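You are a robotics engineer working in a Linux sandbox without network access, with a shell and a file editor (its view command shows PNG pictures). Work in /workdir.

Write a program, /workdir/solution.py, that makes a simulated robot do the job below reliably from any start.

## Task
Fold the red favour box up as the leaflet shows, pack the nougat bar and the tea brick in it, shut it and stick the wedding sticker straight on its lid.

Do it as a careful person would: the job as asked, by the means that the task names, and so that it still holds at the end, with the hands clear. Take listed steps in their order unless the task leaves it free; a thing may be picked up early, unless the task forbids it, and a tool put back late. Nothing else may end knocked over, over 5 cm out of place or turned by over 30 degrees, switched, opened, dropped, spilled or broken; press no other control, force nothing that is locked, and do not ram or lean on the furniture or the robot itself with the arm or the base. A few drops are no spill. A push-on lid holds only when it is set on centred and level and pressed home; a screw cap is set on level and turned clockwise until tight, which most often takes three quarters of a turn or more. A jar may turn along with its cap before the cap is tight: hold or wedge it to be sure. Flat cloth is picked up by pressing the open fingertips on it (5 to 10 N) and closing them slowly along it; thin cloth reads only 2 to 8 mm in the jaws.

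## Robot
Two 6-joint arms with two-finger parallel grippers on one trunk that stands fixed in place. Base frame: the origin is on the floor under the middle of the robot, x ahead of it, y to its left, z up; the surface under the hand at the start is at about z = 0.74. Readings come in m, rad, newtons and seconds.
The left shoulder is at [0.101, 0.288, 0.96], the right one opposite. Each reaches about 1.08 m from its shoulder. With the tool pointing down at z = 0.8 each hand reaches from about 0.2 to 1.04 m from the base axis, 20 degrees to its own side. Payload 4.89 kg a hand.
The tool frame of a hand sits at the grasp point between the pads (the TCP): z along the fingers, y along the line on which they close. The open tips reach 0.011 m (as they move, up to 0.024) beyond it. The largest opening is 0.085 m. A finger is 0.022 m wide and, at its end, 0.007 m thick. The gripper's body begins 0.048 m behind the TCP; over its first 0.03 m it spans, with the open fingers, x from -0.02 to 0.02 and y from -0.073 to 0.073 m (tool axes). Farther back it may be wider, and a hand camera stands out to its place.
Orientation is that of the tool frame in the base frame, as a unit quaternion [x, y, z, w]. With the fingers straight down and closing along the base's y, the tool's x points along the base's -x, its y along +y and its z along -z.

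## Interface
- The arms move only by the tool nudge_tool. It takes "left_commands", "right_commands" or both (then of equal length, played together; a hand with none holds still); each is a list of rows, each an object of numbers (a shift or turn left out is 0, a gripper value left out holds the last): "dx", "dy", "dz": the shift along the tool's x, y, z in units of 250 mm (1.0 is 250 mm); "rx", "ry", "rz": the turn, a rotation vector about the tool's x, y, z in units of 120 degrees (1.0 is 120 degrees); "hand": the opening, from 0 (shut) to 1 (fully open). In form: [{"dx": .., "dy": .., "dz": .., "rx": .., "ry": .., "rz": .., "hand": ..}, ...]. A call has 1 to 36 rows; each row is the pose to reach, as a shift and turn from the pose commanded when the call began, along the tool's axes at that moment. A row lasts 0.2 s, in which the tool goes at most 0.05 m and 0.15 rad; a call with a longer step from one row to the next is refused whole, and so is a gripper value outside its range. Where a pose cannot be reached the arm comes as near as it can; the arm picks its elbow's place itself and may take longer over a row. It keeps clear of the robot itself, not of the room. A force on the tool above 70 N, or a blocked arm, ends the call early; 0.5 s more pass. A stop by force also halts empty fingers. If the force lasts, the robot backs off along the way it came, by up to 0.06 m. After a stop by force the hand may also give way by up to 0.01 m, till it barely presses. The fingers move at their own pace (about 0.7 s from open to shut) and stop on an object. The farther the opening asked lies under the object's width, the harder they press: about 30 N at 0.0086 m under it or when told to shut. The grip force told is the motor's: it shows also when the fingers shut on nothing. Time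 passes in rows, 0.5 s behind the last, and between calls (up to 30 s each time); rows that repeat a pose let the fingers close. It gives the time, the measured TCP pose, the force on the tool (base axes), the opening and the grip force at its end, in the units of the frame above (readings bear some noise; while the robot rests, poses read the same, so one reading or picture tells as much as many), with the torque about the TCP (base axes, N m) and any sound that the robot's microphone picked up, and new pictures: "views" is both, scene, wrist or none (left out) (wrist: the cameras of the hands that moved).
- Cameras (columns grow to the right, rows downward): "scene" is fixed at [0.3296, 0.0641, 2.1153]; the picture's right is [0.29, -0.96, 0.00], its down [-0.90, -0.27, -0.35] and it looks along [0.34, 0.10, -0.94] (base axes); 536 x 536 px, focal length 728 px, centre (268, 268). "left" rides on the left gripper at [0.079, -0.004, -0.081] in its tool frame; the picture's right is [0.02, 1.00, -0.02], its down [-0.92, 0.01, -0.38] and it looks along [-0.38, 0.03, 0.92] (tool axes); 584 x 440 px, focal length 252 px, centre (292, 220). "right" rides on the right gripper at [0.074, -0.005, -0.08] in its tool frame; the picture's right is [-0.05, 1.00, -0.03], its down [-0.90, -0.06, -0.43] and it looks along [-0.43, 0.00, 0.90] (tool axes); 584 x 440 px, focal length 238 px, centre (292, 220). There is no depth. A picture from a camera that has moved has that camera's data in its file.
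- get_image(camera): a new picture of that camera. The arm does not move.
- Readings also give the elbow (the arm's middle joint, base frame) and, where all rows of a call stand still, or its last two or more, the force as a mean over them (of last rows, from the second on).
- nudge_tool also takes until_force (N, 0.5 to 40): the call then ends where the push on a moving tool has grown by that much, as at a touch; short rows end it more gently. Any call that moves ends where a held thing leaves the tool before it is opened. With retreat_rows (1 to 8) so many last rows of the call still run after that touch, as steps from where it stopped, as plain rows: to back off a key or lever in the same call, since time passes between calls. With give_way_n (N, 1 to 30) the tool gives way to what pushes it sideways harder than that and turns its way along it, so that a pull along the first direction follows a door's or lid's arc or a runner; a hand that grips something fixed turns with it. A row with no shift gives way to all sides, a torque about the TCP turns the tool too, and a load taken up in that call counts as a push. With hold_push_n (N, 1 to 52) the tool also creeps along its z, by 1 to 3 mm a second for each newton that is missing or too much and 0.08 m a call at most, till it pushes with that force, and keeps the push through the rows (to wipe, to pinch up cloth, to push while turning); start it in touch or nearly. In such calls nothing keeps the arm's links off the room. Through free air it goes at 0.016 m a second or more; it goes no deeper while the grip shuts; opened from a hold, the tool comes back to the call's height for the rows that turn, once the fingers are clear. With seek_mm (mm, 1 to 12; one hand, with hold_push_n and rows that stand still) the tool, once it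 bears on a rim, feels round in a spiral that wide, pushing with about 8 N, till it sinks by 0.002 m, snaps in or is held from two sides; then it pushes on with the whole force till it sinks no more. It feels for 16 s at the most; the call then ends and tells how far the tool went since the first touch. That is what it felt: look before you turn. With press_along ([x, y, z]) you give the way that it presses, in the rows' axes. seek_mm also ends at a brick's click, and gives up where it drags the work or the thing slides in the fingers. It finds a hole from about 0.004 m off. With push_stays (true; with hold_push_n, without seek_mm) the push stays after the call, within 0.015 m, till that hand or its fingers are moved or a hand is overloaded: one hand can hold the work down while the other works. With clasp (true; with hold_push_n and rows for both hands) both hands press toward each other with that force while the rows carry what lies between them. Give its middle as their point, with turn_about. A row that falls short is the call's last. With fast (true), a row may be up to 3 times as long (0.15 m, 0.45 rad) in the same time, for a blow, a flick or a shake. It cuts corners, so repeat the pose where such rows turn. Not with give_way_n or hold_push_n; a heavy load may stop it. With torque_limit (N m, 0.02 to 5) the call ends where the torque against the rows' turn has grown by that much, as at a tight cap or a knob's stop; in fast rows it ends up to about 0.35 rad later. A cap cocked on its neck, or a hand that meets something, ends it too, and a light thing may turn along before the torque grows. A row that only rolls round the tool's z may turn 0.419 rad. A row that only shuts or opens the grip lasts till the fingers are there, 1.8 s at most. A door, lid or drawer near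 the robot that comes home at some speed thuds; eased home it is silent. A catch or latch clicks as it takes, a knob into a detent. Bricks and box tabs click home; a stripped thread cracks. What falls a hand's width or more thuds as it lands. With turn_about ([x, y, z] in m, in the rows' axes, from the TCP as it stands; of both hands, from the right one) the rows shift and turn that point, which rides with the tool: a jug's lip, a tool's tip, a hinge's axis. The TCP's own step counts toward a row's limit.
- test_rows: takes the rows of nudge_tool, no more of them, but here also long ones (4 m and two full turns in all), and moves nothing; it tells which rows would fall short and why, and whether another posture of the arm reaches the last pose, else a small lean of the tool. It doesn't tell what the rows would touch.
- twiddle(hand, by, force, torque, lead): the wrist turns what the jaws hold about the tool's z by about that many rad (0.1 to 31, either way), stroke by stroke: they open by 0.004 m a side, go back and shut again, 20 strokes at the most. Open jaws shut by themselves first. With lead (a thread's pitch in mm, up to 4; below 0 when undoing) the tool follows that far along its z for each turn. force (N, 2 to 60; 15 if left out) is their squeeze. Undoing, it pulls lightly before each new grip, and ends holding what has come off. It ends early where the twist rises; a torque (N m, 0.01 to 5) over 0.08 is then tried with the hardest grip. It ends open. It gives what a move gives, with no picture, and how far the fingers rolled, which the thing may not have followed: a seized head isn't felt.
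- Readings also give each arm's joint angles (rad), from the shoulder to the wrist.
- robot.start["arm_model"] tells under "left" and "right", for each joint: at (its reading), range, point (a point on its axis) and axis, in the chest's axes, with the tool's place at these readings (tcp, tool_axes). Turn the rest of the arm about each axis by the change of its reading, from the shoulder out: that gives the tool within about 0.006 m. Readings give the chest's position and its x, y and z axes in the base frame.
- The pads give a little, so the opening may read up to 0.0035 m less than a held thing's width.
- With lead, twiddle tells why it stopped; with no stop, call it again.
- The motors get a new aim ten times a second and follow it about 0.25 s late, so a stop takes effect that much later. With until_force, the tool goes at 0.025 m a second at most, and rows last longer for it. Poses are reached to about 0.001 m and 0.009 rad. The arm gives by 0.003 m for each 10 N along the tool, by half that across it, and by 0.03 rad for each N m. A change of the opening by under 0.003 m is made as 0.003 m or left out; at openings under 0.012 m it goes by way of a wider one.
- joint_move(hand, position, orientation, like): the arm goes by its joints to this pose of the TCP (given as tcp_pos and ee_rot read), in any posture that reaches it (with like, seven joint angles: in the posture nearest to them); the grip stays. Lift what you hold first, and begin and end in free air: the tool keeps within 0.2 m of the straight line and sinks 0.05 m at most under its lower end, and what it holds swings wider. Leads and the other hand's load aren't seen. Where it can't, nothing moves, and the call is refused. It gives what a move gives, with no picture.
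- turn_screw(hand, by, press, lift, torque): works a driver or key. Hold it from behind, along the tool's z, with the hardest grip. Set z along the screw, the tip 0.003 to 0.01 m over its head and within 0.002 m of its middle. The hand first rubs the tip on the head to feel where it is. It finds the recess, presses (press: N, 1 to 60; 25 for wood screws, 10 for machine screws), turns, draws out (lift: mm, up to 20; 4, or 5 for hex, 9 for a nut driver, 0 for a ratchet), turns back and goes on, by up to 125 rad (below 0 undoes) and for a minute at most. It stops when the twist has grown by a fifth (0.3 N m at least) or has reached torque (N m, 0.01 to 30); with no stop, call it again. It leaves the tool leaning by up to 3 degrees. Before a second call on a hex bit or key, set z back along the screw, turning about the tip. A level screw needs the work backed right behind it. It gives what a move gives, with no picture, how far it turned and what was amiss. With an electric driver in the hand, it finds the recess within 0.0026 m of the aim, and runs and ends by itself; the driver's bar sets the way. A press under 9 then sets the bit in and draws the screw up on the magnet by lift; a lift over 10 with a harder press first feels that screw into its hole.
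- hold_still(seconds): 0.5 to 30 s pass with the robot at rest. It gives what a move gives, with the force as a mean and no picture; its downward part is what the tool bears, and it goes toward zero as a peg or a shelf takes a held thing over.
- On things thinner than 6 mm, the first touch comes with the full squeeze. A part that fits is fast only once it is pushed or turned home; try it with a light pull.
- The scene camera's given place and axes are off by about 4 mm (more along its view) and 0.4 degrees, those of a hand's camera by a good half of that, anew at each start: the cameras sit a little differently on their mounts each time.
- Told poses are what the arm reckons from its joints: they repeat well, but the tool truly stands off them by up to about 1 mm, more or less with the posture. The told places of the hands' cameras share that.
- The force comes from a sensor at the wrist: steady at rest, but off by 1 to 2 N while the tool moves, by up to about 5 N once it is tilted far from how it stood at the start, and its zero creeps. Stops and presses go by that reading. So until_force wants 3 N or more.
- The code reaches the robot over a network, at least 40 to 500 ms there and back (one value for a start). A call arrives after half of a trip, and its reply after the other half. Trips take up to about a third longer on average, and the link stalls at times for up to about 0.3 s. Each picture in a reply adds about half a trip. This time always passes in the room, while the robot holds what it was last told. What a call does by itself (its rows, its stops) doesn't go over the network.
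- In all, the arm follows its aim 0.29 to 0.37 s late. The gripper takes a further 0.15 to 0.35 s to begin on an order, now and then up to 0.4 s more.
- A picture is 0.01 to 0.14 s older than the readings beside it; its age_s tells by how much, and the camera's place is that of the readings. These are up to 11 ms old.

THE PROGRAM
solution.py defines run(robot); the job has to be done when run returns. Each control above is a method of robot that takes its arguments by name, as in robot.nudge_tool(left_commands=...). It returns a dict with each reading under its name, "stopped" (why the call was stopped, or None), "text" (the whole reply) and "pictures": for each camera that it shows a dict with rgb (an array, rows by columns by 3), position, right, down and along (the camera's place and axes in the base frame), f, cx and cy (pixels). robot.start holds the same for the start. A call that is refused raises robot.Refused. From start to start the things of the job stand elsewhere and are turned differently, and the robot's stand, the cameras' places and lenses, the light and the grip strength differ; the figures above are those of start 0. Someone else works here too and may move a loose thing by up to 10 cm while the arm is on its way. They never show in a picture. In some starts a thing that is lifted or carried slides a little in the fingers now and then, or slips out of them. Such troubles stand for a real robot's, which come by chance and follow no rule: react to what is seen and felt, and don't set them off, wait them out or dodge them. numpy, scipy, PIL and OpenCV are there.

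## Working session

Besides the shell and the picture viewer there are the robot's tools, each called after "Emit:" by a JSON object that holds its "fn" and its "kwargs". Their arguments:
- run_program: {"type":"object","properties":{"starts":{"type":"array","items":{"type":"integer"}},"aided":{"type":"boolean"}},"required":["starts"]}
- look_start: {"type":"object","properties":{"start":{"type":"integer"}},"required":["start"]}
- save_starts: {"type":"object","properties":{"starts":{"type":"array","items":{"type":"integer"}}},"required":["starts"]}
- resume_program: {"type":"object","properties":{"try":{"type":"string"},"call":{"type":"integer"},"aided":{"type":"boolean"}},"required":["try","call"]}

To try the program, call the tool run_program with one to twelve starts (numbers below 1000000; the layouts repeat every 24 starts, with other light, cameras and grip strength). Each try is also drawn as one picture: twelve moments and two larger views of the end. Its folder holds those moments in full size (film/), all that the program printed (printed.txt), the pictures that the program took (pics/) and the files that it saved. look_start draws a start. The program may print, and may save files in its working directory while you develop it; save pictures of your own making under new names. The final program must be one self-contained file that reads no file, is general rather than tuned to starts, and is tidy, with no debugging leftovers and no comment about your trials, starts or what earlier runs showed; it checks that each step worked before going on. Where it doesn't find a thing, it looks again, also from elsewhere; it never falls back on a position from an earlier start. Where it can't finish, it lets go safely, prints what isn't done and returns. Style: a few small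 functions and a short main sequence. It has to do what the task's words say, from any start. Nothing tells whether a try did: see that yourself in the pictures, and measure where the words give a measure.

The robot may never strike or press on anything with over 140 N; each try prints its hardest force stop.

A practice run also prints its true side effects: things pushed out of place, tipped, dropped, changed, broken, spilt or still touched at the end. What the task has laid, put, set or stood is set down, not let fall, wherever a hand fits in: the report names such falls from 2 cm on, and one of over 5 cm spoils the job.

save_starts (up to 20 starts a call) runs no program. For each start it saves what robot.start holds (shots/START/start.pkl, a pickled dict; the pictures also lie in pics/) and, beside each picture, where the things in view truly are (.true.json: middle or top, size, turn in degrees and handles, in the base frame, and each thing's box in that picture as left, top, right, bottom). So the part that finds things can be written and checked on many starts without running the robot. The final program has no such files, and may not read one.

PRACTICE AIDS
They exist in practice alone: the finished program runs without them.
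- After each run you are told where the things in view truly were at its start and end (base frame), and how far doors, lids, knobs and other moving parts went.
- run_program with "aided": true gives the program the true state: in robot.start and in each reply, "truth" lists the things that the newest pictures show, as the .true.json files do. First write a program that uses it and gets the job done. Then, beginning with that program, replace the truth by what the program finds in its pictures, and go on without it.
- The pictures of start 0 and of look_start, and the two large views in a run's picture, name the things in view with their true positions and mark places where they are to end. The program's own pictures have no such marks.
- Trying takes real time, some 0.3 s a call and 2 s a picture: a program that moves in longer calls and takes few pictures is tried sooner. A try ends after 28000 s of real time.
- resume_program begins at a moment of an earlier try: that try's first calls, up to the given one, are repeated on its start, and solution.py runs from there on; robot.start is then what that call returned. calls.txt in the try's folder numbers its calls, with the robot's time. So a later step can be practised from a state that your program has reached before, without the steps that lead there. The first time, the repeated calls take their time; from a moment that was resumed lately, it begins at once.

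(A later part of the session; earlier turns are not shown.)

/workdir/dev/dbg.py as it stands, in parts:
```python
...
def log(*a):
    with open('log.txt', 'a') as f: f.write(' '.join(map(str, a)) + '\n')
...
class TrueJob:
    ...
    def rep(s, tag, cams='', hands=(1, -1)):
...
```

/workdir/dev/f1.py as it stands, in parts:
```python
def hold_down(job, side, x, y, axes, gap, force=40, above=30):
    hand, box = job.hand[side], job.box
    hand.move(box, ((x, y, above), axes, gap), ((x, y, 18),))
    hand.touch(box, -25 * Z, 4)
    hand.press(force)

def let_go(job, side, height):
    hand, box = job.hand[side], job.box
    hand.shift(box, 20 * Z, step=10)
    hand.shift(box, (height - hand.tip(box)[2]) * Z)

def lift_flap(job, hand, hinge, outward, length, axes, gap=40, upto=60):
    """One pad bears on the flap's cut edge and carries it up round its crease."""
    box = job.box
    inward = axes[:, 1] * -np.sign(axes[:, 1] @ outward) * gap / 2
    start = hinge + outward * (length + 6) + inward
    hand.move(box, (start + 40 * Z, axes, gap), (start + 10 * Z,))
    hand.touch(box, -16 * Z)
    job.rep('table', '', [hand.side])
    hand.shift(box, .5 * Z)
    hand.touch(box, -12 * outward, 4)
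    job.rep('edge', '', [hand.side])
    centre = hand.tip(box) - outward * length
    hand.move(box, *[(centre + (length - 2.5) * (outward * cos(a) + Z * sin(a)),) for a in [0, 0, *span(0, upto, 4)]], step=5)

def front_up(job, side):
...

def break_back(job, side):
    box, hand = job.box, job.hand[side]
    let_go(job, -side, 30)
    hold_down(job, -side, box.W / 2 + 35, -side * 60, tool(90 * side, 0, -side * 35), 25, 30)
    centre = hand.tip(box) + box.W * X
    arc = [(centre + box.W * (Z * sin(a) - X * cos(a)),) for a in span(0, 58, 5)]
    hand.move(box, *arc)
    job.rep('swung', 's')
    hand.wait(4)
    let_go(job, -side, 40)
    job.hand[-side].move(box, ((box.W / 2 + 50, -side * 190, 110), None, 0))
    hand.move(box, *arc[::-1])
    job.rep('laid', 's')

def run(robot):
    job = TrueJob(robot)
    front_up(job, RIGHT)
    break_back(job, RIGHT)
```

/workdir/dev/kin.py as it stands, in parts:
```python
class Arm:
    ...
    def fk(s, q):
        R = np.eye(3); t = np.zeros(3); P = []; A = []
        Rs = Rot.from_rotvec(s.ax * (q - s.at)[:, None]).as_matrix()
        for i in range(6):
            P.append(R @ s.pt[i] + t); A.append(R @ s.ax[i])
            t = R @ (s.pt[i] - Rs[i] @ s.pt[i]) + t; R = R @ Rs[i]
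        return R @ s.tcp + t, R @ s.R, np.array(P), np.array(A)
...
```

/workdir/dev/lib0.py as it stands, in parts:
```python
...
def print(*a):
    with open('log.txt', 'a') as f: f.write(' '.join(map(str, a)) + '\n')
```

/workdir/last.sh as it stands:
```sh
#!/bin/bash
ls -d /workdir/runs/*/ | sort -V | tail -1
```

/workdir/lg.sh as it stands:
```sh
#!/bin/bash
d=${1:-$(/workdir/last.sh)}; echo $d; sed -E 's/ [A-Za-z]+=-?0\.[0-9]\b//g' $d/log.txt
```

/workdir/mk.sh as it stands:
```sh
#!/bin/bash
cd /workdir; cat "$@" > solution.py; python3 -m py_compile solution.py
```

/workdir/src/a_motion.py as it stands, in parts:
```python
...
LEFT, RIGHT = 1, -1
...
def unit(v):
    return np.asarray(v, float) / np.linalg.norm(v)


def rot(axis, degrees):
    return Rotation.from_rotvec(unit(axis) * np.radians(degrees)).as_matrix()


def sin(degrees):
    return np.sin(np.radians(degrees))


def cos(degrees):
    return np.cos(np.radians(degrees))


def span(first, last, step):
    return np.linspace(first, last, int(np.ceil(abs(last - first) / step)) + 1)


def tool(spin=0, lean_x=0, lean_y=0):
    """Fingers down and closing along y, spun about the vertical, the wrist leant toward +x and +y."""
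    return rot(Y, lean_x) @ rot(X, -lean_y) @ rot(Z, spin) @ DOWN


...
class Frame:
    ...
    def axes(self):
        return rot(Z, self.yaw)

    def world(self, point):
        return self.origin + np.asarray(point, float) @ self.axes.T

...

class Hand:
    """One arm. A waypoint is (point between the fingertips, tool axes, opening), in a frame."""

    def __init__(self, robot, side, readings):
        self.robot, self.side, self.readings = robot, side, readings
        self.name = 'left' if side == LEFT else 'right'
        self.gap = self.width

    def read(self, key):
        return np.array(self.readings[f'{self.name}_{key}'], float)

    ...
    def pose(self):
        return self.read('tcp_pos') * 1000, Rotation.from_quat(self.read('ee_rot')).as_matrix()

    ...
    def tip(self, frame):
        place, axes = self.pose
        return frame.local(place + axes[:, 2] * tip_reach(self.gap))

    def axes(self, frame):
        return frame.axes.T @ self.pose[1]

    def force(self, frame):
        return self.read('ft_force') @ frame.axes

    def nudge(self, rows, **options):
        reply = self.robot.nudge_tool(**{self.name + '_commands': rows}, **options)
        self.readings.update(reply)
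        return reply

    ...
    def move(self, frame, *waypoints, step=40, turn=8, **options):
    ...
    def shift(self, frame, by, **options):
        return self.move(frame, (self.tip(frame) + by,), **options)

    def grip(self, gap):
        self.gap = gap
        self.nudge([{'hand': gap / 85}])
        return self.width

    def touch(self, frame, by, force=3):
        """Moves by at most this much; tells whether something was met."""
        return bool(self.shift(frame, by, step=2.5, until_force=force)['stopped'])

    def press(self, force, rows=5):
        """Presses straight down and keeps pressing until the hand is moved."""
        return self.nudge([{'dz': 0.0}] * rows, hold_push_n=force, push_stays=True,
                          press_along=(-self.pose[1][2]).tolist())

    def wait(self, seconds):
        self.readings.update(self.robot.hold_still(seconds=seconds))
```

```bash
cd /workdir && ./lg.sh
```

```text
/workdir/runs/014_start22/
LWH 185.0 114.0 63.34824385884742
#3 held l:6,65,7.6 f-12,-1,41 g86 r:17,-349,269.3 f-0,-0,-0 g85 
#5 table r:-105,-35,2.0 f-0,-1,2 g40 
#7 edge r:-100,-34,1.9 f-0,-0,1 g40 
#9 lifted l:7,65,7.4 f-7,-1,40 g86 r:-68,-35,54.4 f-1,-1,0 g40 box=2,0,0/0/0
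#12 pinched l:7,65,7.3 f-7,-2,39 g86 r:-57,-34,40.1 f0,1,1 g0 box=2,0,0/0/0
#19 swung l:93,61,8.4 f-8,-1,29 g27 r:-4,-34,136.8 f-0,0,1 g0 box=1,0,0/0/0
  #21 stopped: stopped in row 2 (left hand): the held thing left the tool; the commanded pose is now the measured one
#25 laid l:107,190,109.6 f0,-0,-2 g0 r:-58,-34,41.2 f-0,0,1 g0 box=1,0,0/0/0
```

```bash
cd /workdir && python3 - <<'EOF'
import re
s=open('src/a_motion.py').read()
s=s.replace('''    def press(self, force, rows=5):
        """Presses straight down and keeps pressing until the hand is moved."""
        return self.nudge([{'dz': 0.0}] * rows, hold_push_n=force, push_stays=True,
                          press_along=(-self.pose[1][2]).tolist())
''','''    def push(self, frame, along, force, *waypoints, **options):
        """Goes through the waypoints while it keeps up a push."""
        return self.move(frame, *waypoints, hold_push_n=force,
                         press_along=(unit(along) @ self.axes(frame)).tolist(), **options)

    def press(self, force):
        """Presses straight down, with no drag to a side, until the hand is next moved."""
        self.push(WORLD, -Z, force, *[STILL] * 5, push_stays=True)
        for _ in range(2):
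            drag = self.force(WORLD) * [1, 1, 0]
            if np.linalg.norm(drag) > 3.5:
                self.push(WORLD, -Z, force, (self.tip(WORLD) + .17 * drag,), STILL, STILL, push_stays=True)
''')
s=s.replace('''class Hand:''','''WORLD = Frame()
STILL = (None,)


class Hand:''')
open('src/a_motion.py','w').write(s)
s=open('dev/f1.py').read()
s=s.replace('''    hand.move(box, *[(centre + (length - 2.5) * (outward * cos(a) + Z * sin(a)),) for a in [0, 0, *span(0, upto, 4)]], step=5)
''','''    arc = lambda angles, r: [(centre + r * (outward * cos(a) + Z * sin(a)),) for a in angles]
    hand.push(box, -outward, 9, *arc([0, 0, 0, 0], length - 1), push_stays=True)
    job.rep('preload', '', [hand.side])
    hand.push(box, -outward, 9, *arc(span(0, 32, 2), length - 2))
    job.rep('broken', 's')
    hand.move(box, *arc(span(36, upto, 6), length - 3))
''')
open('dev/f1.py','w').write(s)
EOF
./mk.sh src/a_motion.py dev/dbg.py dev/f1.py
```

```text
(no output)
```

Emit:
{"fn": "run_program", "kwargs": {"starts": [22], "aided": true}}

```text
start 22: the program ran to its end; ended at 53 s after 31 calls; force stops 0; side effects: none; picture: runs/015_start22/film.png
truly, at the start (base frame, m): red favour box middle [0.73, -0.022, 0.748], turned -101.0 degrees; nougat bar middle [0.962, 0.176, 0.756], turned -95.0 degrees; red favour box inside top [0.734, -0.023, 0.749], turned -101.0 degrees; tea brick middle [1.04, 0.282, 0.756], turned 95.0 degrees; wedding sticker middle [0.884, -0.39, 0.821], turned -129.0 degrees; red favour box right inner wall middle [0.691, -0.213, 0.748], turned to 0.0 degrees (shut 90.0, open 0.0); red favour box right wall top middle [0.698, -0.179, 0.748], turned to 0.0 degrees (shut 90.0, open 0.0); label feeder middle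 [0.919, -0.419, 0.784], turned -129.0 degrees; red favour box right outer wall middle [0.705, -0.144, 0.748], turned to -0.0 degrees (shut 90.0, open 0.0); red favour box right back ear middle [0.793, -0.151, 0.748], turned to 0.0 degrees (shut 90.0, open 0.0); red favour box right front ear middle [0.621, -0.116, 0.748], turned to -0.0 degrees (shut 90.0, open 0.0); red favour box left inner wall middle [0.769, 0.169, 0.748], turned to 0.0 degrees (shut 90.0, open 0.0); red favour box left front ear middle [0.667, 0.107, 0.748], turned to -0.0 degrees (shut 90.0, open 0.0); red favour box left wall top middle [0.762, 0.135, 0.748], turned to 0.0 degrees (shut 90.0, open 0.0); red favour box right lid wing middle [0.883, -0.16, 0.748], turned to 0.0 degrees (shut 90.0, open 0.0); red favour box left outer wall middle [0.755, 0.1, 0.748], turned to -0.0 degrees (shut 90.0, open 0.0)
truly, at the end (base frame, m): red favour box middle [0.729, -0.021, 0.748], turned -101.0 degrees; nougat bar middle [0.962, 0.176, 0.756], turned -95.0 degrees; red favour box inside top [0.733, -0.022, 0.75], turned -101.0 degrees; tea brick middle [1.04, 0.282, 0.756], turned 95.0 degrees; wedding sticker middle [0.884, -0.39, 0.821], turned -129.0 degrees; red favour box front wall middle [0.641, -0.005, 0.748], turned to 0.1 degrees (shut 90.0, open 0.0); red favour box right front ear middle [0.621, -0.117, 0.748], turned to -0.0 degrees (shut 90.0, open 0.0); red favour box right outer wall middle [0.705, -0.144, 0.748], turned to 0.0 degrees (shut 90.0, open 0.0); red favour box right wall top middle [0.698, -0.178, 0.748], turned to 0.0 degrees (shut 90.0, open 0.0); red favour box left back ear middle [0.837, 0.074, 0.748], turned to 0.1 degrees (shut 90.0, open 0.0); red favour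 box back wall middle [0.817, -0.038, 0.748], turned to -0.0 degrees (shut 90.0, open 0.0); red favour box left inner wall middle [0.766, 0.17, 0.748], turned to -0.0 degrees (shut 90.0, open 0.0); red favour box left front ear middle [0.664, 0.107, 0.748], turned to 0.0 degrees (shut 90.0, open 0.0); red favour box right back ear middle [0.793, -0.15, 0.748], turned to 0.0 degrees (shut 90.0, open 0.0); red favour box left wall top middle [0.759, 0.136, 0.748], turned to -0.0 degrees (shut 90.0, open 0.0); red favour box right inner wall middle [0.692, -0.213, 0.748], turned to 0.0 degrees (shut 90.0, open 0.0)
truly, parts that move: red favour box right inner wall turns from 90 (shut) to 0 (open) degrees: 0 at the start, 0 to 0 on the way, 0 at the end; red favour box right wall top turns from 90 (shut) to 0 (open) degrees: 0 at the start, 0 to 0 on the way, 0 at the end; red favour box right outer wall turns from 90 (shut) to 0 (open) degrees: -0 at the start, -0 to -0 on the way, 0 at the end; red favour box right back ear turns from 90 (shut) to 0 (open) degrees: 0 at the start, 0 to 0 on the way, 0 at the end; red favour box right front ear turns from 90 (shut) to 0 (open) degrees: -0 at the start, -0 to -0 on the way, -0 at the end; red favour box left inner wall turns from 90 (shut) to 0 (open) degrees: 0 at the start, 0 to 0 on the way, -0 at the end; red favour box left front ear turns from 90 (shut) to 0 (open) degrees: -0 at the start, -0 to -0 on the way, 0 at the end; red favour box left wall top turns from 90 (shut) to 0 (open) degrees: 0 at the start, 0 to 0 on the way, -0 at the end
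```

```bash
cd /workdir && ./lg.sh
```

```text
/workdir/runs/015_start22/
LWH 185.0 114.0 63.34824385884742
#5 held l:5,65,7.6 f0,-2,38 g86 r:18,-349,269.0 f-0,0,0 g85 
#7 table r:-106,-35,2.1 f-0,-1,1 g40 
#9 edge r:-101,-35,2.1 f-0,-1,1 g40 
#10 preload r:-99,-35,2.1 f-8,-2,1 g42 
  #11 stopped: stopped in row 4 (right hand): the held thing left the tool; the commanded pose is now the measured one
#12 broken l:6,65,7.6 f1,-1,38 g86 r:-100,-35,3.4 f-2,-2,1 g41 box=1,0,0/0/0
#14 lifted l:6,65,7.5 f-0,-1,38 g86 r:-67,-35,55.1 f-0,-1,0 g40 box=2,0,0/0/0
#17 pinched l:6,65,7.5 f-0,-1,38 g86 r:-57,-35,39.5 f-1,0,1 g0 box=2,0,0/0/0
#25 swung l:92,60,8.4 f-3,-1,30 g26 r:-4,-34,136.5 f-1,0,1 g0 box=-1,0,0/0/0
  #27 stopped: stopped in row 2 (left hand): the held thing left the tool; the commanded pose is now the measured one
#31 laid l:106,190,110.2 f0,-0,-1 g0 r:-57,-35,40.1 f-1,1,2 g0 box=-1,1,0/0/0
```

```bash
cd /workdir && python3 - <<'EOF'
s=open('dev/f1.py').read()
a=s.index('def lift_flap'); b=s.index('def break_back')
s=s[:a]+'''def lift_flap(job, hand, hinge, outward, length, axes, upto=60):
    """The shut fingers bear on the flap's cut edge and carry it up round its crease."""
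    box = job.box
    start = hinge + outward * (length + 13)
    hand.move(box, (start + 40 * Z, axes, 0), (start + 10 * Z,))
    hand.touch(box, -14 * Z)
    job.rep('table', '', [hand.side])
    hand.shift(box, .3 * Z)
    hand.touch(box, -14 * outward, 4)
    job.rep('edge', '', [hand.side])
    centre = hand.tip(box) - outward * length
    arc = lambda angles, r: [(centre + r * (outward * cos(a) + Z * sin(a)),) for a in angles]
    hand.push(box, -outward, 9, *arc([0, 0, 0, 0, *span(0, 32, 2)], length - 1))
    job.rep('broken', 's')
    hand.move(box, *arc(span(36, upto, 6), length - 3))

def front_up(job, side):
    box, hand = job.box, job.hand[side]
    hold_down(job, -side, 5, -side * 65, tool(90 * side, 0, -side * 30), 85)
    job.rep('held')
    hinge = np.array([-box.W / 2, side * 35, 0])
    lift_flap(job, hand, hinge, -X, box.H, tool(-90 * side, 0, side * 12))
    hand.move(box, (hinge + [-30, 0, 45],), (hinge + [10, 0, 45],), *[STILL] * 6, step=8)
    job.rep('lifted', 's')
    hand.move(box, (hinge + [-60, 0, 45],), (hinge + [-60, 0, box.H + 10],), (hinge + [-22, 0, box.H + 10], None, 70), STILL, STILL, step=20)
    job.rep('rest', 's')
    hand.move(box, (hinge + [-22, 0, box.H - 25],), (hinge + [0, 0, box.H - 25],), step=10)
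    hand.grip(0)
    job.rep('pinched', 's')

'''+s[b:]
s=s.replace('''def run(robot)''','''def overfold(job, hand, hinge, outward, first, radius, force=24):
    box = job.box
    face = hand.axes(box)[:, 0] * np.sign(hand.axes(box)[:, 0] @ outward) * 11
    def at(a): return (hinge + face + radius * (outward * cos(a) + Z * sin(a)) + 1.5 * (Z + outward * sin(a) - Z * cos(a)),)
    hand.move(box, *map(at, span(first, 135, 5)), step=10)
    job.rep('135', 's')
    hand.push(box, -Z, force, *[STILL] * 8, push_stays=True)
    job.rep('pushed', 's')
    hand.wait(10)
    job.rep('held', 's')
    hand.move(box, *map(at, span(135, 70, 7)), step=10)

def back_up(job, side):
    box, hand, other = job.box, job.hand[side], job.hand[-side]
    other.grip(40); let_go(job, -side, 100)
    other.move(box, ((0, -side * (box.L / 2 + box.H + 12), 100),))
    hold_down(job, -side, 0, -side * (box.L / 2 + box.H + 12), tool(90 * side, 0, -side * 25), 85, 45)
    hinge = np.array([box.W / 2, 0, 0])
    radius = box.H + box.W + 12
    axes = tool(0, 0, side * 50)
    def at(a, out=0): return (hinge + radius * (X * cos(a) + Z * sin(a)) + [11, side * (box.L / 2 - 16), -15] + axes[:, 2] * (25 - out), axes, 0)
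    hand.move(box, at(14, 70), at(14))
    job.rep('under', 's')
    hand.move(box, *map(at, span(14, 108, 5)))
    job.rep('108', 's')
    hand.move(box, (hinge + [11 + 160 * cos(108), side * 30, 160 * sin(108)],), step=15)
    overfold(job, hand, hinge + side * 30 * Y + 5 * Z, X, 108, box.H - 12)
    hand.move(box, ((box.W / 2 + 70, side * 40, 55),), ((box.W / 2 + 70, side * 190, 100),))
    job.rep('back rest', 'slr')
    hand.move(box, ((-40, side * 190, 100), tool(0, -10, side * 15)), ((-box.W / 2 - 75, side * 30, 90),), ((-box.W / 2 - 75, side * 30, 12),))
    overfold(job, hand, np.array([-box.W / 2, side * 30, 0]), -X, 50, box.H - 12)
    job.rep('front rest', 'slr')

def run(robot)''')+'    back_up(job, LEFT)\n'
open('dev/f1.py','w').write(s)
EOF
./mk.sh src/a_motion.py dev/dbg.py dev/f1.py
```

```text
(no output)
```

Emit:
{"fn": "run_program", "kwargs": {"starts": [22], "aided": true}}

```text
start 22: the program ran to its end; ended at 135 s after 70 calls; force stops 0; side effects: fav box right inner is still touched; picture: runs/016_start22/film.png
truly, at the start (base frame, m): red favour box middle [0.73, -0.022, 0.748], turned -101.0 degrees; nougat bar middle [0.962, 0.176, 0.756], turned -95.0 degrees; red favour box inside top [0.734, -0.023, 0.749], turned -101.0 degrees; tea brick middle [1.04, 0.282, 0.756], turned 95.0 degrees; wedding sticker middle [0.884, -0.39, 0.821], turned -129.0 degrees; red favour box right inner wall middle [0.691, -0.213, 0.748], turned to 0.0 degrees (shut 90.0, open 0.0); red favour box right wall top middle [0.698, -0.179, 0.748], turned to 0.0 degrees (shut 90.0, open 0.0); label feeder middle [0.919, -0.419, 0.784], turned -129.0 degrees; red favour box right outer wall middle [0.705, -0.144, 0.748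], turned to -0.0 degrees (shut 90.0, open 0.0); red favour box right back ear middle [0.793, -0.151, 0.748], turned to 0.0 degrees (shut 90.0, open 0.0); red favour box right front ear middle [0.621, -0.116, 0.748], turned to -0.0 degrees (shut 90.0, open 0.0); red favour box left inner wall middle [0.769, 0.169, 0.748], turned to 0.0 degrees (shut 90.0, open 0.0); red favour box left front ear middle [0.667, 0.107, 0.748], turned to -0.0 degrees (shut 90.0, open 0.0); red favour box left wall top middle [0.762, 0.135, 0.748], turned to 0.0 degrees (shut 90.0, open 0.0); red favour box right lid wing middle [0.883, -0.16, 0.748], turned to 0.0 degrees (shut 90.0, open 0.0); red favour box left outer wall middle [0.755, 0.1, 0.748], turned to -0.0 degrees (shut 90.0, open 0.0)
truly, at the end (base frame, m): red favour box middle [0.729, -0.021, 0.748], turned -101.0 degrees; nougat bar middle [0.962, 0.176, 0.756], turned -95.0 degrees; red favour box inside top [0.733, -0.022, 0.75], turned -101.0 degrees; tea brick middle [1.04, 0.282, 0.756], turned 95.0 degrees; wedding sticker middle [0.884, -0.39, 0.821], turned -129.0 degrees; red favour box right wall top middle [0.698, -0.178, 0.748], turned to -0.5 degrees (shut 90.0, open 0.0); red favour box right inner wall middle [0.691, -0.212, 0.748], turned to 0.6 degrees (shut 90.0, open 0.0); red favour box right outer wall middle [0.705, -0.144, 0.748], turned to -0.0 degrees (shut 90.0, open 0.0); red favour box front wall middle [0.642, -0.004, 0.748], turned to 0.0 degrees (shut 90.0, open 0.0); red favour box left front ear middle [0.665, 0.108, 0.748], turned to 0.0 degrees (shut 90.0, open 0.0); red favour box right back ear middle [0.793, -0.151, 0.748], turned to 0.0 degrees (shut 90.0, open 0.0); red favour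 box right front ear middle [0.62, -0.116, 0.748], turned to 0.0 degrees (shut 90.0, open 0.0); red favour box left outer wall middle [0.753, 0.101, 0.748], turned to 0.0 degrees (shut 90.0, open 0.0); red favour box left wall top middle [0.76, 0.135, 0.748], turned to -0.0 degrees (shut 90.0, open 0.0); red favour box right lid wing middle [0.882, -0.159, 0.748], turned to 0.0 degrees (shut 90.0, open 0.0); red favour box left inner wall middle [0.767, 0.17, 0.748], turned to -0.0 degrees (shut 90.0, open 0.0)
truly, parts that move: red favour box right inner wall turns from 90 (shut) to 0 (open) degrees: 0 at the start, 0 to 0.6 on the way, 0.6 at the end; red favour box right wall top turns from 90 (shut) to 0 (open) degrees: 0 at the start, -0.5 to 0 on the way, -0.5 at the end; red favour box right outer wall turns from 90 (shut) to 0 (open) degrees: -0 at the start, -0 to -0 on the way, -0 at the end; red favour box right back ear turns from 90 (shut) to 0 (open) degrees: 0 at the start, 0 to 0 on the way, 0 at the end; red favour box right front ear turns from 90 (shut) to 0 (open) degrees: -0 at the start, -0 to -0 on the way, 0 at the end; red favour box left inner wall turns from 90 (shut) to 0 (open) degrees: 0 at the start, 0 to 0 on the way, -0 at the end; red favour box left front ear turns from 90 (shut) to 0 (open) degrees: -0 at the start, -0 to -0 on the way, 0 at the end; red favour box left wall top turns from 90 (shut) to 0 (open) degrees: 0 at the start, 0 to 0 on the way, -0 at the end
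```

```bash
cd /workdir && ./lg.sh
```

```text
/workdir/runs/016_start22/
LWH 185.0 114.0 63.34824385884742
#5 held l:5,65,7.6 f-3,-3,41 g86 r:18,-349,269.1 f-0,0,0 g85 
#7 table r:-133,-35,-3.9 f-2,1,2 g0 
#9 edge r:-132,-35,-3.9 f-1,1,1 g0 
#11 broken l:6,65,7.6 f-3,-1,41 g86 r:-99,-35,29.2 f-1,0,1 g0 box=1,0,0/0/0
#14 lifted l:6,65,7.6 f-3,-1,41 g86 r:-47,-35,45.2 f-0,0,1 g0 box=1,0,0/0/0
#16 rest l:6,65,7.6 f-3,-1,41 g86 r:-79,-35,73.4 f-1,-0,1 g70 box=1,0,0/0/0
#19 pinched l:6,65,7.6 f-2,-1,41 g86 r:-57,-33,30.9 f-0,-0,0 g0 box=1,0,0/0/0
#28 swung l:93,60,8.6 f-3,-1,30 g26 r:-3,-33,127.4 f-1,1,1 g0 box=-1,0,0/0/0
#34 laid l:107,190,110.4 f0,-0,-2 g0 r:-58,-33,31.5 f-0,-0,2 g0 box=-2,1,0/0/0
  #44 left hand out of reach, approached as far as the arm can: row 5 (row 5: joint 3 at its end (1 is at the shoulder); short by 0.006 m and 0.052 rad)
#45 under l:162,160,90.9 f1,-0,-2 g0 r:0,-167,6.5 f-3,-1,45 g86 box=-1,1,0/0/0
  #46 left hand out of reach, approached as far as the arm can: row 1 (row 1: joint 3 at its end (1 is at the shoulder); short by 0.02 m and 0.122 rad)
#47 108 l:162,158,88.6 f0,0,-2 g0 r:0,-167,6.5 f-3,-1,44 g86 box=-1,1,0/0/0
#50 135 l:28,23,50.1 f0,-0,-2 g0 r:0,-167,6.5 f-3,-1,44 g86 box=-1,1,0/0/0
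#52 pushed l:28,23,8.5 f-4,1,12 g0 r:0,-167,6.5 f-2,-1,44 g86 box=-1,1,0/0/0
#54 held l:28,23,8.3 f-7,1,23 g0 r:-0,-168,6.3 f-2,-1,43 g86 box=-1,1,0/0/0
#59 back rest l:128,191,99.4 f1,-0,-2 g0 r:0,-168,6.3 f-4,-0,45 g86 box=-1,1,0/0/0
#62 135 l:-33,30,36.3 f0,-0,-1 g0 r:0,-168,6.3 f-3,1,44 g86 box=-1,1,0/0/0
#64 pushed l:-32,30,4.1 f-5,-0,21 g0 r:0,-168,6.3 f-2,1,43 g86 box=-1,1,0/0/0
#66 held l:-32,30,4.0 f-6,-0,24 g0 r:-0,-168,6.3 f-3,2,43 g86 box=-1,1,0/0/0
#70 front rest l:-87,30,35.1 f1,0,-1 g0 r:0,-168,6.3 f-3,1,44 g86 box=-1,1,0/0/0
```

```bash
cd /workdir && cat > dev/k1.py <<'EOF'
import pickle,sys
exec(open('src/a_motion.py').read()); Rot=Rotation
exec(open('dev/kin.py').read())
np.set_printoptions(precision=3, suppress=True, linewidth=200)
S=pickle.load(open('shots/22/start.pkl','rb'))
if __name__=='__main__':
  for h in ('left','right'):
    m=S['arm_model'][h]
    for k in m: print(h,k,np.array(m[k]).round(3).tolist())
    print(S[h+'_joint angles'])
  print([k for k in S])
EOF
python3 dev/k1.py; grep -n "44\b" runs/016_start22/calls.txt | head -3 | cut -c1-600
```

```text
left at [-0.06, 0.229, 0.0, 1.467, 1.696, 1.57, -0.06]
left range [[-2.967, 2.967], [-1.658, 1.955], [0.0, 0.0], [0.035, 2.862], [-1.152, 4.765], [-2.967, 2.967], [-3.054, 3.054]]
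left point [[0.06, 0.42, 0.0], [0.068, 0.282, 0.0], [0.068, 0.282, 0.0], [0.157, 0.419, 0.414], [0.545, 0.442, 0.365], [0.553, 0.315, 0.365], [0.652, 0.321, 0.265]]
left axis [[0.0, 0.0, -1.0], [-0.06, 0.998, 0.0], [0.0, 0.0, 0.0], [-0.06, 0.998, 0.0], [0.06, -0.998, 0.0], [0.998, 0.06, -0.0], [0.0, 0.0, 1.0]]
44:44 79.0 s nudge_toolTraceback (most recent call last):
  File "/workdir/dev/k1.py", line 9, in <module>
    for k in m: print(h,k,np.array(m[k]).round(3).tolist())
                          ~~~~~~~~~~~~~~~~~~~~^^^
numpy._core._exceptions._UFuncOutputCastingError: Cannot cast ufunc 'multiply' output from dtype('float64') to dtype('bool') with casting rule 'same_kind'
```

View /workdir/runs/016_start22/film.png

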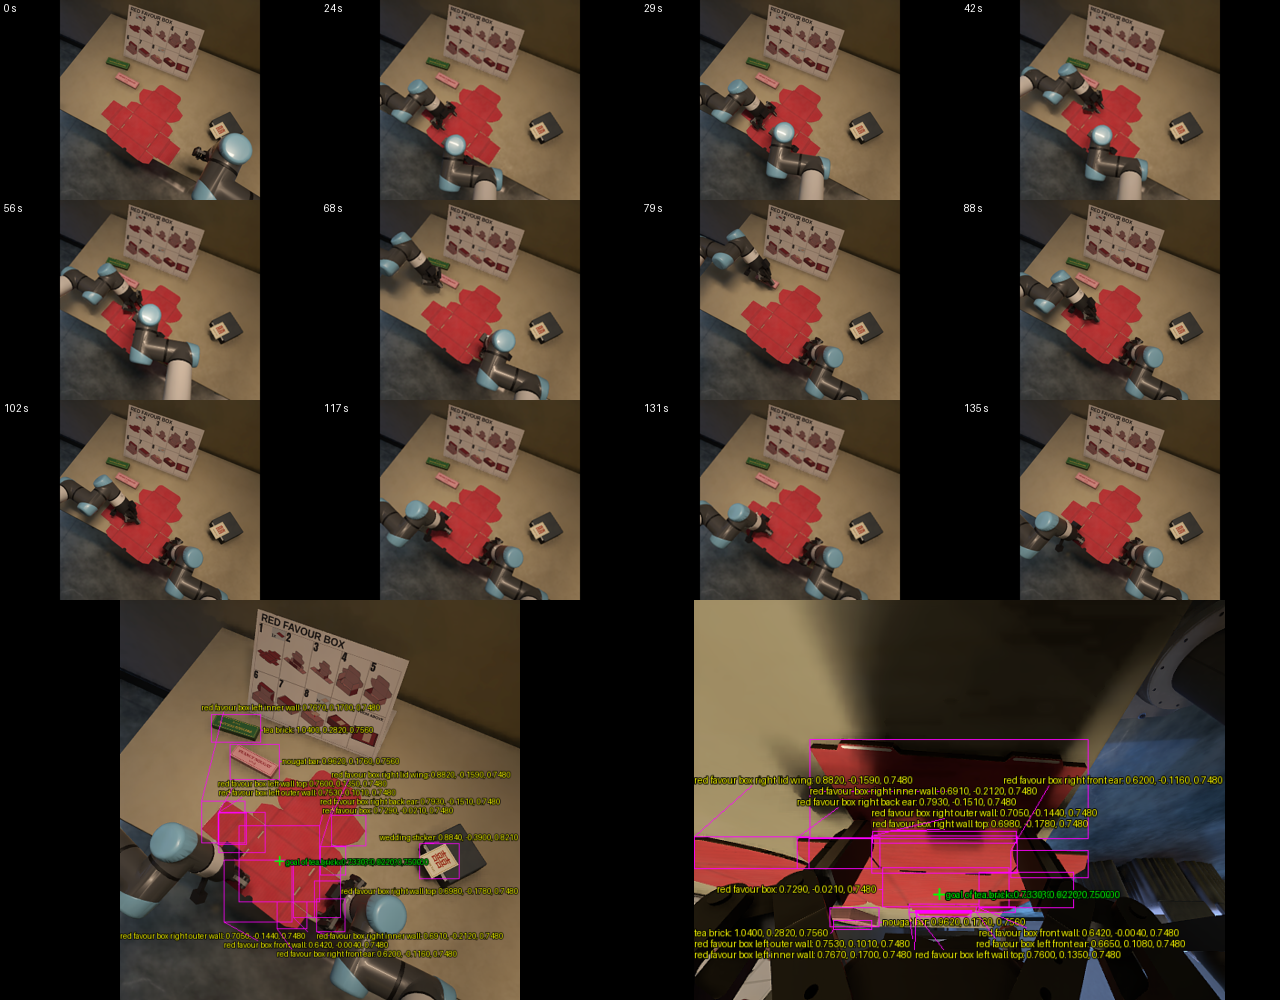

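```bash
cd /workdir && cat > dev/k1.py <<'EOF'
import pickle,sys
exec(open('src/a_motion.py').read()); Rot=Rotation
exec(open('dev/kin.py').read())
np.set_printoptions(precision=3, suppress=True, linewidth=200)
S=pickle.load(open('shots/22/start.pkl','rb'))
if __name__=='__main__':
  for h in ('left','right'):
    m=S['arm_model'][h]
    for k in m:
        if h=='right' or k not in('at','range','point','axis'): print(h,k,m[k])
    print(S[h+'_joint angles'], S[h+'_tcp_pos'], Arm(m).fk(np.array(S[h+'_joint angles'])[[0,1,3,4,5,6]])[:2])
  print([k for k in S])
EOF
python3 dev/k1.py
```

```text
left slides [False, False, False, False, False, False, False]
left tcp [0.6524, 0.3213, 0.1228]
left tool_axes [[-1.0, 0.0002, 0.0005], [0.0002, 1.0, -0.0004], [-0.0005, -0.0004, -1.0]]
[-0.059, 0.229, 0.0, 1.466, 1.696, 1.571, -0.061] [0.6523, 0.3213, 1.0829] (array([0.653, 0.321, 1.083]), array([[-1.   ,  0.002,  0.001],
       [ 0.002,  1.   ,  0.   ],
       [-0.001,  0.   , -1.   ]]))
right at [-0.13265, 0.307, 0.0, 1.51477, 1.82212, 1.57097, -0.13299]
right range [[-2.96706, 2.96706], [-1.65806, 1.95477], [0.0, 0.0], [0.03491, 2.86234], [-1.15192, 4.76475], [-2.96706, 2.96706], [-3.05433, 3.05433]]
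right point [[0.06, -0.42, 0.0], [0.0783, -0.2832, 0.0], [0.0783, -0.2832, 0.0], [0.1882, -0.4301, 0.4051], [0.5646, -0.4803, 0.3078], [0.5814, -0.3544, 0.3078], [0.6805, -0.3677, 0.2078]]
right axis [[0.0, 0.0, 1.0], [0.1323, 0.9912, 0.0], [0.0, 0.0, 0.0], [0.1323, 0.9912, 0.0], [-0.1323, -0.9912, 0.0], [-0.9912, 0.1323, -0.0003], [0.0003, -0.0002, -1.0]]
right slides [False, False, False, False, False, False, False]
right tcp [0.6806, -0.3677, 0.0658]
right tool_axes [[-1.0, -0.0003, -0.0003], [-0.0003, 1.0, -0.0002], [0.0003, -0.0002, -1.0]]
[-0.133, 0.307, 0.0, 1.515, 1.822, 1.571, -0.133] [0.6806, -0.3677, 1.0258] (array([ 0.681, -0.368,  1.026]), array([[-1.,  0., -0.],
       [ 0.,  1., -0.],
       [ 0., -0., -1.]]))
['stopped', 'text', 'time_s', 'left_tcp_pos', 'left_ee_rot', 'left_ft_force', 'left_ft_torque', 'left_gripper_width', 'left_grasp_force', 'left_joint angles', 'left_elbow', 'right_tcp_pos', 'right_ee_rot', 'right_ft_force', 'right_ft_torque', 'right_gripper_width', 'right_grasp_force', 'right_joint angles', 'right_elbow', 'chest position', 'chest axes', 'pictures', 'arm_model']
```

```bash
cd /workdir && python3 - <<'EOF'
s=open('src/a_motion.py').read()
s=s.replace('''    def nudge(self''','''    def slack(self, frame, tip, axes):
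        """How much farther the arm could stretch with its shut fingertips in this pose."""
        along = frame.axes @ axes[:, 2]
        wrist = frame.world(tip) - 266 * along - self.shoulder
        distance = np.hypot(*wrist[:2])
        bearing = np.arctan2(wrist[1], wrist[0]) + self.side * np.arcsin(134 / distance)
        link = unit([-along[2], along[0] * np.cos(bearing) + along[1] * np.sin(bearing)])
        return 817 - np.linalg.norm([np.sqrt(distance ** 2 - 134 ** 2), wrist[2]] - 100 * link)

    def nudge(self''')
s=s.replace('''        self.gap = self.width
''','''        self.gap = self.width
        self.shoulder = np.add(readings['chest position'], robot.start['arm_model'][self.name]['point'][0]) * 1000
''')
open('src/a_motion.py','w').write(s)
s=open('dev/f1.py').read()
a=s.index("    start = hinge + outward * (length + 13)"); b=s.index("    job.rep('broken', 's')")
s=s[:a]+'''    spot = hinge + outward * (length - 10)
    hand.move(box, (spot + 40 * Z, axes, 0), (spot + 13 * Z,))
    hand.touch(box, -16 * Z)
    job.rep('card', '', [hand.side])
    centre = hinge + 6.5 * outward + (hand.tip(box)[2] - 2.2) * Z
    arc = lambda angles, r: [(centre + r * (outward * cos(a) + Z * sin(a)),) for a in angles]
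    hand.move(box, *arc([6], length - 12), *arc([6, 0], length + 4), step=6)
    hand.move(box, *arc([0], length + 3))
    job.rep('edge', '', [hand.side])
    hand.push(box, -outward, 9, *arc([0] * 7 + [*span(0, 32, 2)], length + 2))
'''+s[b:]
s=s.replace('''    axes = tool(0, 0, side * 50)
    def at(a, out=0): return (hinge + radius * (X * cos(a) + Z * sin(a)) + [11, side * (box.L / 2 - 16), -15] + axes[:, 2] * (25 - out), axes, 0)
''','''    def at(a, out=0):
        lean = np.interp(a, [40, 90], [-25, 0])
        axes = tool(0, lean, side * 50)
        return (hinge + radius * (X * cos(a) + Z * sin(a)) + rot(Y, lean) @ [11, side * (box.L / 2 - 16), -15] + axes[:, 2] * (25 - out), axes, 0)
    log('slack', hand.slack(box, *at(14, 70)[:2]), hand.slack(box, *at(14)[:2]), hand.slack(box, *at(50)[:2]))
''').replace('box.H + box.W + 12','box.H + box.W + 5')
open('dev/f1.py','w').write(s)
EOF
./mk.sh src/a_motion.py dev/dbg.py dev/f1.py
```

```text
(no output)
```

Emit:
{"fn": "run_program", "kwargs": {"starts": [22], "aided": true}}

```text
start 22: the program ran to its end; ended at 137 s after 69 calls; force stops 0; side effects: fav box right inner is still touched; picture: runs/017_start22/film.png
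truly, at the start (base frame, m): red favour box middle [0.73, -0.022, 0.748], turned -101.0 degrees; nougat bar middle [0.962, 0.176, 0.756], turned -95.0 degrees; red favour box inside top [0.734, -0.023, 0.749], turned -101.0 degrees; tea brick middle [1.04, 0.282, 0.756], turned 95.0 degrees; wedding sticker middle [0.884, -0.39, 0.821], turned -129.0 degrees; red favour box right inner wall middle [0.691, -0.213, 0.748], turned to 0.0 degrees (shut 90.0, open 0.0); red favour box right wall top middle [0.698, -0.179, 0.748], turned to 0.0 degrees (shut 90.0, open 0.0); label feeder middle [0.919, -0.419, 0.784], turned -129.0 degrees; red favour box right outer wall middle [0.705, -0.144, 0.748], turned to -0.0 degrees (shut 90.0, open 0.0); red favour box right back ear middle [0.793, -0.151, 0.748], turned to 0.0 degrees (shut 90.0, open 0.0); red favour box right front ear middle [0.621, -0.116, 0.748], turned to -0.0 degrees (shut 90.0, open 0.0); red favour box left inner wall middle [0.769, 0.169, 0.748], turned to 0.0 degrees (shut 90.0, open 0.0); red favour box left front ear middle [0.667, 0.107, 0.748], turned to -0.0 degrees (shut 90.0, open 0.0); red favour box left wall top middle [0.762, 0.135, 0.748], turned to 0.0 degrees (shut 90.0, open 0.0); red favour box right lid wing middle [0.883, -0.16, 0.748], turned to 0.0 degrees (shut 90.0, open 0.0); red favour box left outer wall middle [0.755, 0.1, 0.748], turned to -0.0 degrees (shut 90.0, open 0.0)
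truly, at the end (base frame, m): red favour box middle [0.729, -0.022, 0.748], turned -101.0 degrees; nougat bar middle [0.962, 0.176, 0.756], turned -95.0 degrees; red favour box inside top [0.733, -0.022, 0.75], turned -101.0 degrees; tea brick middle [1.04, 0.282, 0.756], turned 95.0 degrees; wedding sticker middle [0.884, -0.39, 0.821], turned -129.0 degrees; red favour box right wall top middle [0.698, -0.178, 0.748], turned to -0.6 degrees (shut 90.0, open 0.0); red favour box right inner wall middle [0.691, -0.213, 0.748], turned to 0.6 degrees (shut 90.0, open 0.0); red favour box right outer wall middle [0.705, -0.144, 0.748], turned to 0.0 degrees (shut 90.0, open 0.0); red favour box front wall middle [0.642, -0.004, 0.748], turned to 0.1 degrees (shut 90.0, open 0.0); red favour box left front ear middle [0.665, 0.108, 0.748], turned to 0.1 degrees (shut 90.0, open 0.0); red favour box right back ear middle [0.793, -0.151, 0.748], turned to 0.0 degrees (shut 90.0, open 0.0); red favour box right front ear middle [0.621, -0.116, 0.748], turned to 0.0 degrees (shut 90.0, open 0.0); red favour box left outer wall middle [0.753, 0.101, 0.748], turned to 0.0 degrees (shut 90.0, open 0.0); red favour box left wall top middle [0.76, 0.135, 0.748], turned to -0.0 degrees (shut 90.0, open 0.0); red favour box right lid wing middle [0.882, -0.159, 0.748], turned to 0.0 degrees (shut 90.0, open 0.0); red favour box back wall middle [0.817, -0.039, 0.748], turned to -0.0 degrees (shut 90.0, open 0.0)
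truly, parts that move: red favour box right inner wall turns from 90 (shut) to 0 (open) degrees: 0 at the start, 0 to 0.6 on the way, 0.6 at the end; red favour box right wall top turns from 90 (shut) to 0 (open) degrees: 0 at the start, -0.6 to 0 on the way, -0.6 at the end; red favour box right outer wall turns from 90 (shut) to 0 (open) degrees: -0 at the start, -0 to -0 on the way, 0 at the end; red favour box right back ear turns from 90 (shut) to 0 (open) degrees: 0 at the start, 0 to 0 on the way, 0 at the end; red favour box right front ear turns from 90 (shut) to 0 (open) degrees: -0 at the start, -0 to -0 on the way, 0 at the end; red favour box left inner wall turns from 90 (shut) to 0 (open) degrees: 0 at the start, 0 to 0 on the way, -0 at the end; red favour box left front ear turns from 90 (shut) to 0 (open) degrees: -0 at the start, -0 to 0.1 on the way, 0.1 at the end; red favour box left wall top turns from 90 (shut) to 0 (open) degrees: 0 at the start, 0 to 0 on the way, -0 at the end
```

```bash
cd /workdir && ./lg.sh
```

```text
/workdir/runs/017_start22/
LWH 185.0 114.0 63.34824385884742
#5 held l:5,65,7.6 f-3,-3,41 g86 r:18,-349,269.1 f-0,0,0 g85 
#7 card r:-110,-35,5.1 f-1,-0,3 g0 
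#9 edge r:-130,-35,2.5 f-1,0,1 g0 
#11 broken l:6,65,7.6 f-3,-1,41 g86 r:-105,-35,38.4 f-1,0,1 g0 box=1,0,0/0/0
#14 lifted l:6,65,7.6 f-3,-1,41 g86 r:-47,-34,44.8 f-1,0,1 g0 box=1,0,0/0/0
#16 rest l:6,65,7.6 f-3,-1,41 g86 r:-79,-35,73.8 f-1,1,2 g70 box=1,0,0/0/0
#19 pinched l:6,65,7.5 f-3,-1,41 g86 r:-57,-34,30.3 f-0,0,1 g0 box=1,0,0/0/0
#27 swung l:93,61,8.4 f-3,-1,29 g26 r:-4,-34,126.8 f-1,0,2 g0 box=-1,1,0/0/0
#33 laid l:107,190,109.0 f0,-0,-2 g0 r:-58,-34,31.1 f-0,-0,2 g0 box=-1,0,0/0/0
slack 14.791396033375122 -10.143999669184609 42.978003158872866
  #43 left hand out of reach, approached as far as the arm can: row 12 (row 12: joint 3 at its end (1 is at the shoulder); short by 0.024 m and 0.0 rad)
#44 under l:250,76,33.1 f1,1,-2 g0 r:1,-167,6.5 f-4,-2,45 g86 box=-1,0,0/0/0
  #45 left hand out of reach, approached as far as the arm can: row 1 (row 1: joint 3 at its end (1 is at the shoulder); short by 0.022 m and 0.0 rad)
#46 108 l:250,75,32.5 f1,0,-2 g0 r:1,-167,6.5 f-4,-1,45 g86 box=-1,0,0/0/0
#49 135 l:32,30,49.4 f2,-0,-1 g0 r:1,-167,6.5 f-4,-1,45 g86 box=-1,0,0/0/0
#51 pushed l:32,30,9.4 f-2,1,16 g0 r:1,-168,6.6 f-3,-1,44 g86 box=-1,0,0/0/0
#53 held l:32,30,9.4 f-3,0,25 g0 r:1,-168,6.6 f-3,-0,43 g86 box=-1,0,0/0/0
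#58 back rest l:127,190,100.7 f1,-1,-2 g0 r:1,-168,6.5 f-4,-2,45 g86 box=-1,0,0/0/0
#61 135 l:-33,30,37.1 f1,0,-1 g0 r:1,-168,6.5 f-4,-1,45 g86 box=-1,0,0/0/0
#63 pushed l:-33,30,4.2 f-5,0,21 g0 r:1,-167,6.5 f-3,-0,44 g86 box=-1,0,0/0/0
#65 held l:-33,30,4.1 f-5,-0,23 g0 r:1,-167,6.5 f-3,-0,43 g86 box=-1,0,0/0/0
#69 front rest l:-87,30,34.5 f1,0,-1 g0 r:1,-167,6.5 f-4,-1,45 g86 box=-1,0,0/0/0
```

```bash
cd /workdir && cat > dev/x1.py <<'EOF'
def run(robot):
    job = TrueJob(robot); box = job.box; side = RIGHT; hand = job.hand[side]
    hold_down(job, -side, 5, -side * 65, tool(90 * side, 0, -side * 30), 85)
    outward = -X; length = box.H
    for y, lean in ((-35, 12), (-35, 0)):
        hinge = np.array([-box.W / 2, y, 0]); axes = tool(-90 * side, 0, side * lean)
        spot = hinge + outward * (length - 10)
        hand.move(box, (spot + 40 * Z, axes, 0), (spot + 13 * Z,))
        hand.touch(box, -16 * Z)
        job.rep('card', '', [hand.side])
        centre = hinge + 6.5 * outward + (hand.tip(box)[2] - 2.0) * Z
        arc = lambda angles, r: [(centre + r * (outward * cos(a) + Z * sin(a)),) for a in angles]
        hand.move(box, *arc([6], length - 12), *arc([6, 0], length + 4), step=6)
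        hand.move(box, *arc([0], length + 3))
        job.rep('edge', 'r', [hand.side])
        for i in range(3):
            o = hand.push(box, -outward, 9, *[STILL] * 4, push_stays=True)
            job.rep('push', '', [hand.side])
        log(o['text'][-400:])
        for i in range(8):
            hand.push(box, -outward, 9, (hand.tip(box) + 3 * Z,), STILL, push_stays=True, step=1.5)
            job.rep('up', 'r' * (i in (1, 7)), [hand.side])
        if job.robot.T['front wall']['now'] > 5: break
EOF
./mk.sh src/a_motion.py dev/dbg.py dev/f1.py dev/x1.py
```

```text
(no output)
```

Emit:
{"fn": "run_program", "kwargs": {"starts": [22], "aided": true}}

```text
start 22: the program ran to its end; ended at 60 s after 41 calls; force stops 0; side effects: fav box is still touched; picture: runs/018_start22/film.png
truly, at the start (base frame, m): red favour box middle [0.73, -0.022, 0.748], turned -101.0 degrees; nougat bar middle [0.962, 0.176, 0.756], turned -95.0 degrees; red favour box inside top [0.734, -0.023, 0.749], turned -101.0 degrees; tea brick middle [1.04, 0.282, 0.756], turned 95.0 degrees; wedding sticker middle [0.884, -0.39, 0.821], turned -129.0 degrees; red favour box right inner wall middle [0.691, -0.213, 0.748], turned to 0.0 degrees (shut 90.0, open 0.0); red favour box right wall top middle [0.698, -0.179, 0.748], turned to 0.0 degrees (shut 90.0, open 0.0); label feeder middle [0.919, -0.419, 0.784], turned -129.0 degrees; red favour box right outer wall middle [0.705, -0.144, 0.748], turned to -0.0 degrees (shut 90.0, open 0.0); red favour box right back ear middle [0.793, -0.151, 0.748], turned to 0.0 degrees (shut 90.0, open 0.0); red favour box right front ear middle [0.621, -0.116, 0.748], turned to -0.0 degrees (shut 90.0, open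 0.0); red favour box left inner wall middle [0.769, 0.169, 0.748], turned to 0.0 degrees (shut 90.0, open 0.0); red favour box left front ear middle [0.667, 0.107, 0.748], turned to -0.0 degrees (shut 90.0, open 0.0); red favour box left wall top middle [0.762, 0.135, 0.748], turned to 0.0 degrees (shut 90.0, open 0.0); red favour box right lid wing middle [0.883, -0.16, 0.748], turned to 0.0 degrees (shut 90.0, open 0.0); red favour box left outer wall middle [0.755, 0.1, 0.748], turned to -0.0 degrees (shut 90.0, open 0.0)
truly, at the end (base frame, m): red favour box middle [0.731, -0.022, 0.748], turned -101.0 degrees; nougat bar middle [0.962, 0.176, 0.756], turned -95.0 degrees; red favour box inside top [0.736, -0.023, 0.749], turned -101.0 degrees; tea brick middle [1.04, 0.282, 0.756], turned 95.0 degrees; wedding sticker middle [0.884, -0.39, 0.821], turned -129.0 degrees; red favour box left outer wall middle [0.755, 0.1, 0.748], turned to 0.0 degrees (shut 90.0, open 0.0); red favour box front wall middle [0.644, -0.005, 0.748], turned to 0.0 degrees (shut 90.0, open 0.0); red favour box left wall top middle [0.762, 0.135, 0.748], turned to -0.0 degrees (shut 90.0, open 0.0); red favour box left back ear middle [0.839, 0.074, 0.748], turned to 0.0 degrees (shut 90.0, open 0.0); red favour box right front ear middle [0.623, -0.117, 0.748], turned to 0.0 degrees (shut 90.0, open 0.0); red favour box left front ear middle [0.667, 0.107, 0.748], turned to 0.1 degrees (shut 90.0, open 0.0); red favour box back wall middle [0.819, -0.039, 0.748], turned to 0.0 degrees (shut 90.0, open 0.0); red favour box right outer wall middle [0.707, -0.144, 0.748], turned to -0.0 degrees (shut 90.0, open 0.0); red favour box left inner wall middle [0.768, 0.169, 0.748], turned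 to -0.0 degrees (shut 90.0, open 0.0); red favour box right wall top middle [0.701, -0.179, 0.748], turned to 0.0 degrees (shut 90.0, open 0.0); red favour box right back ear middle [0.796, -0.151, 0.748], turned to 0.0 degrees (shut 90.0, open 0.0)
truly, parts that move: red favour box right inner wall turns from 90 (shut) to 0 (open) degrees: 0 at the start, 0 to 0 on the way, 0 at the end; red favour box right wall top turns from 90 (shut) to 0 (open) degrees: 0 at the start, 0 to 0 on the way, 0 at the end; red favour box right outer wall turns from 90 (shut) to 0 (open) degrees: -0 at the start, -0 to -0 on the way, -0 at the end; red favour box right back ear turns from 90 (shut) to 0 (open) degrees: 0 at the start, 0 to 0 on the way, 0 at the end; red favour box right front ear turns from 90 (shut) to 0 (open) degrees: -0 at the start, -0 to -0 on the way, 0 at the end; red favour box left inner wall turns from 90 (shut) to 0 (open) degrees: 0 at the start, 0 to 0 on the way, -0 at the end; red favour box left front ear turns from 90 (shut) to 0 (open) degrees: -0 at the start, -0 to 0.1 on the way, 0.1 at the end; red favour box left wall top turns from 90 (shut) to 0 (open) degrees: 0 at the start, 0 to 0 on the way, -0 at the end
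```

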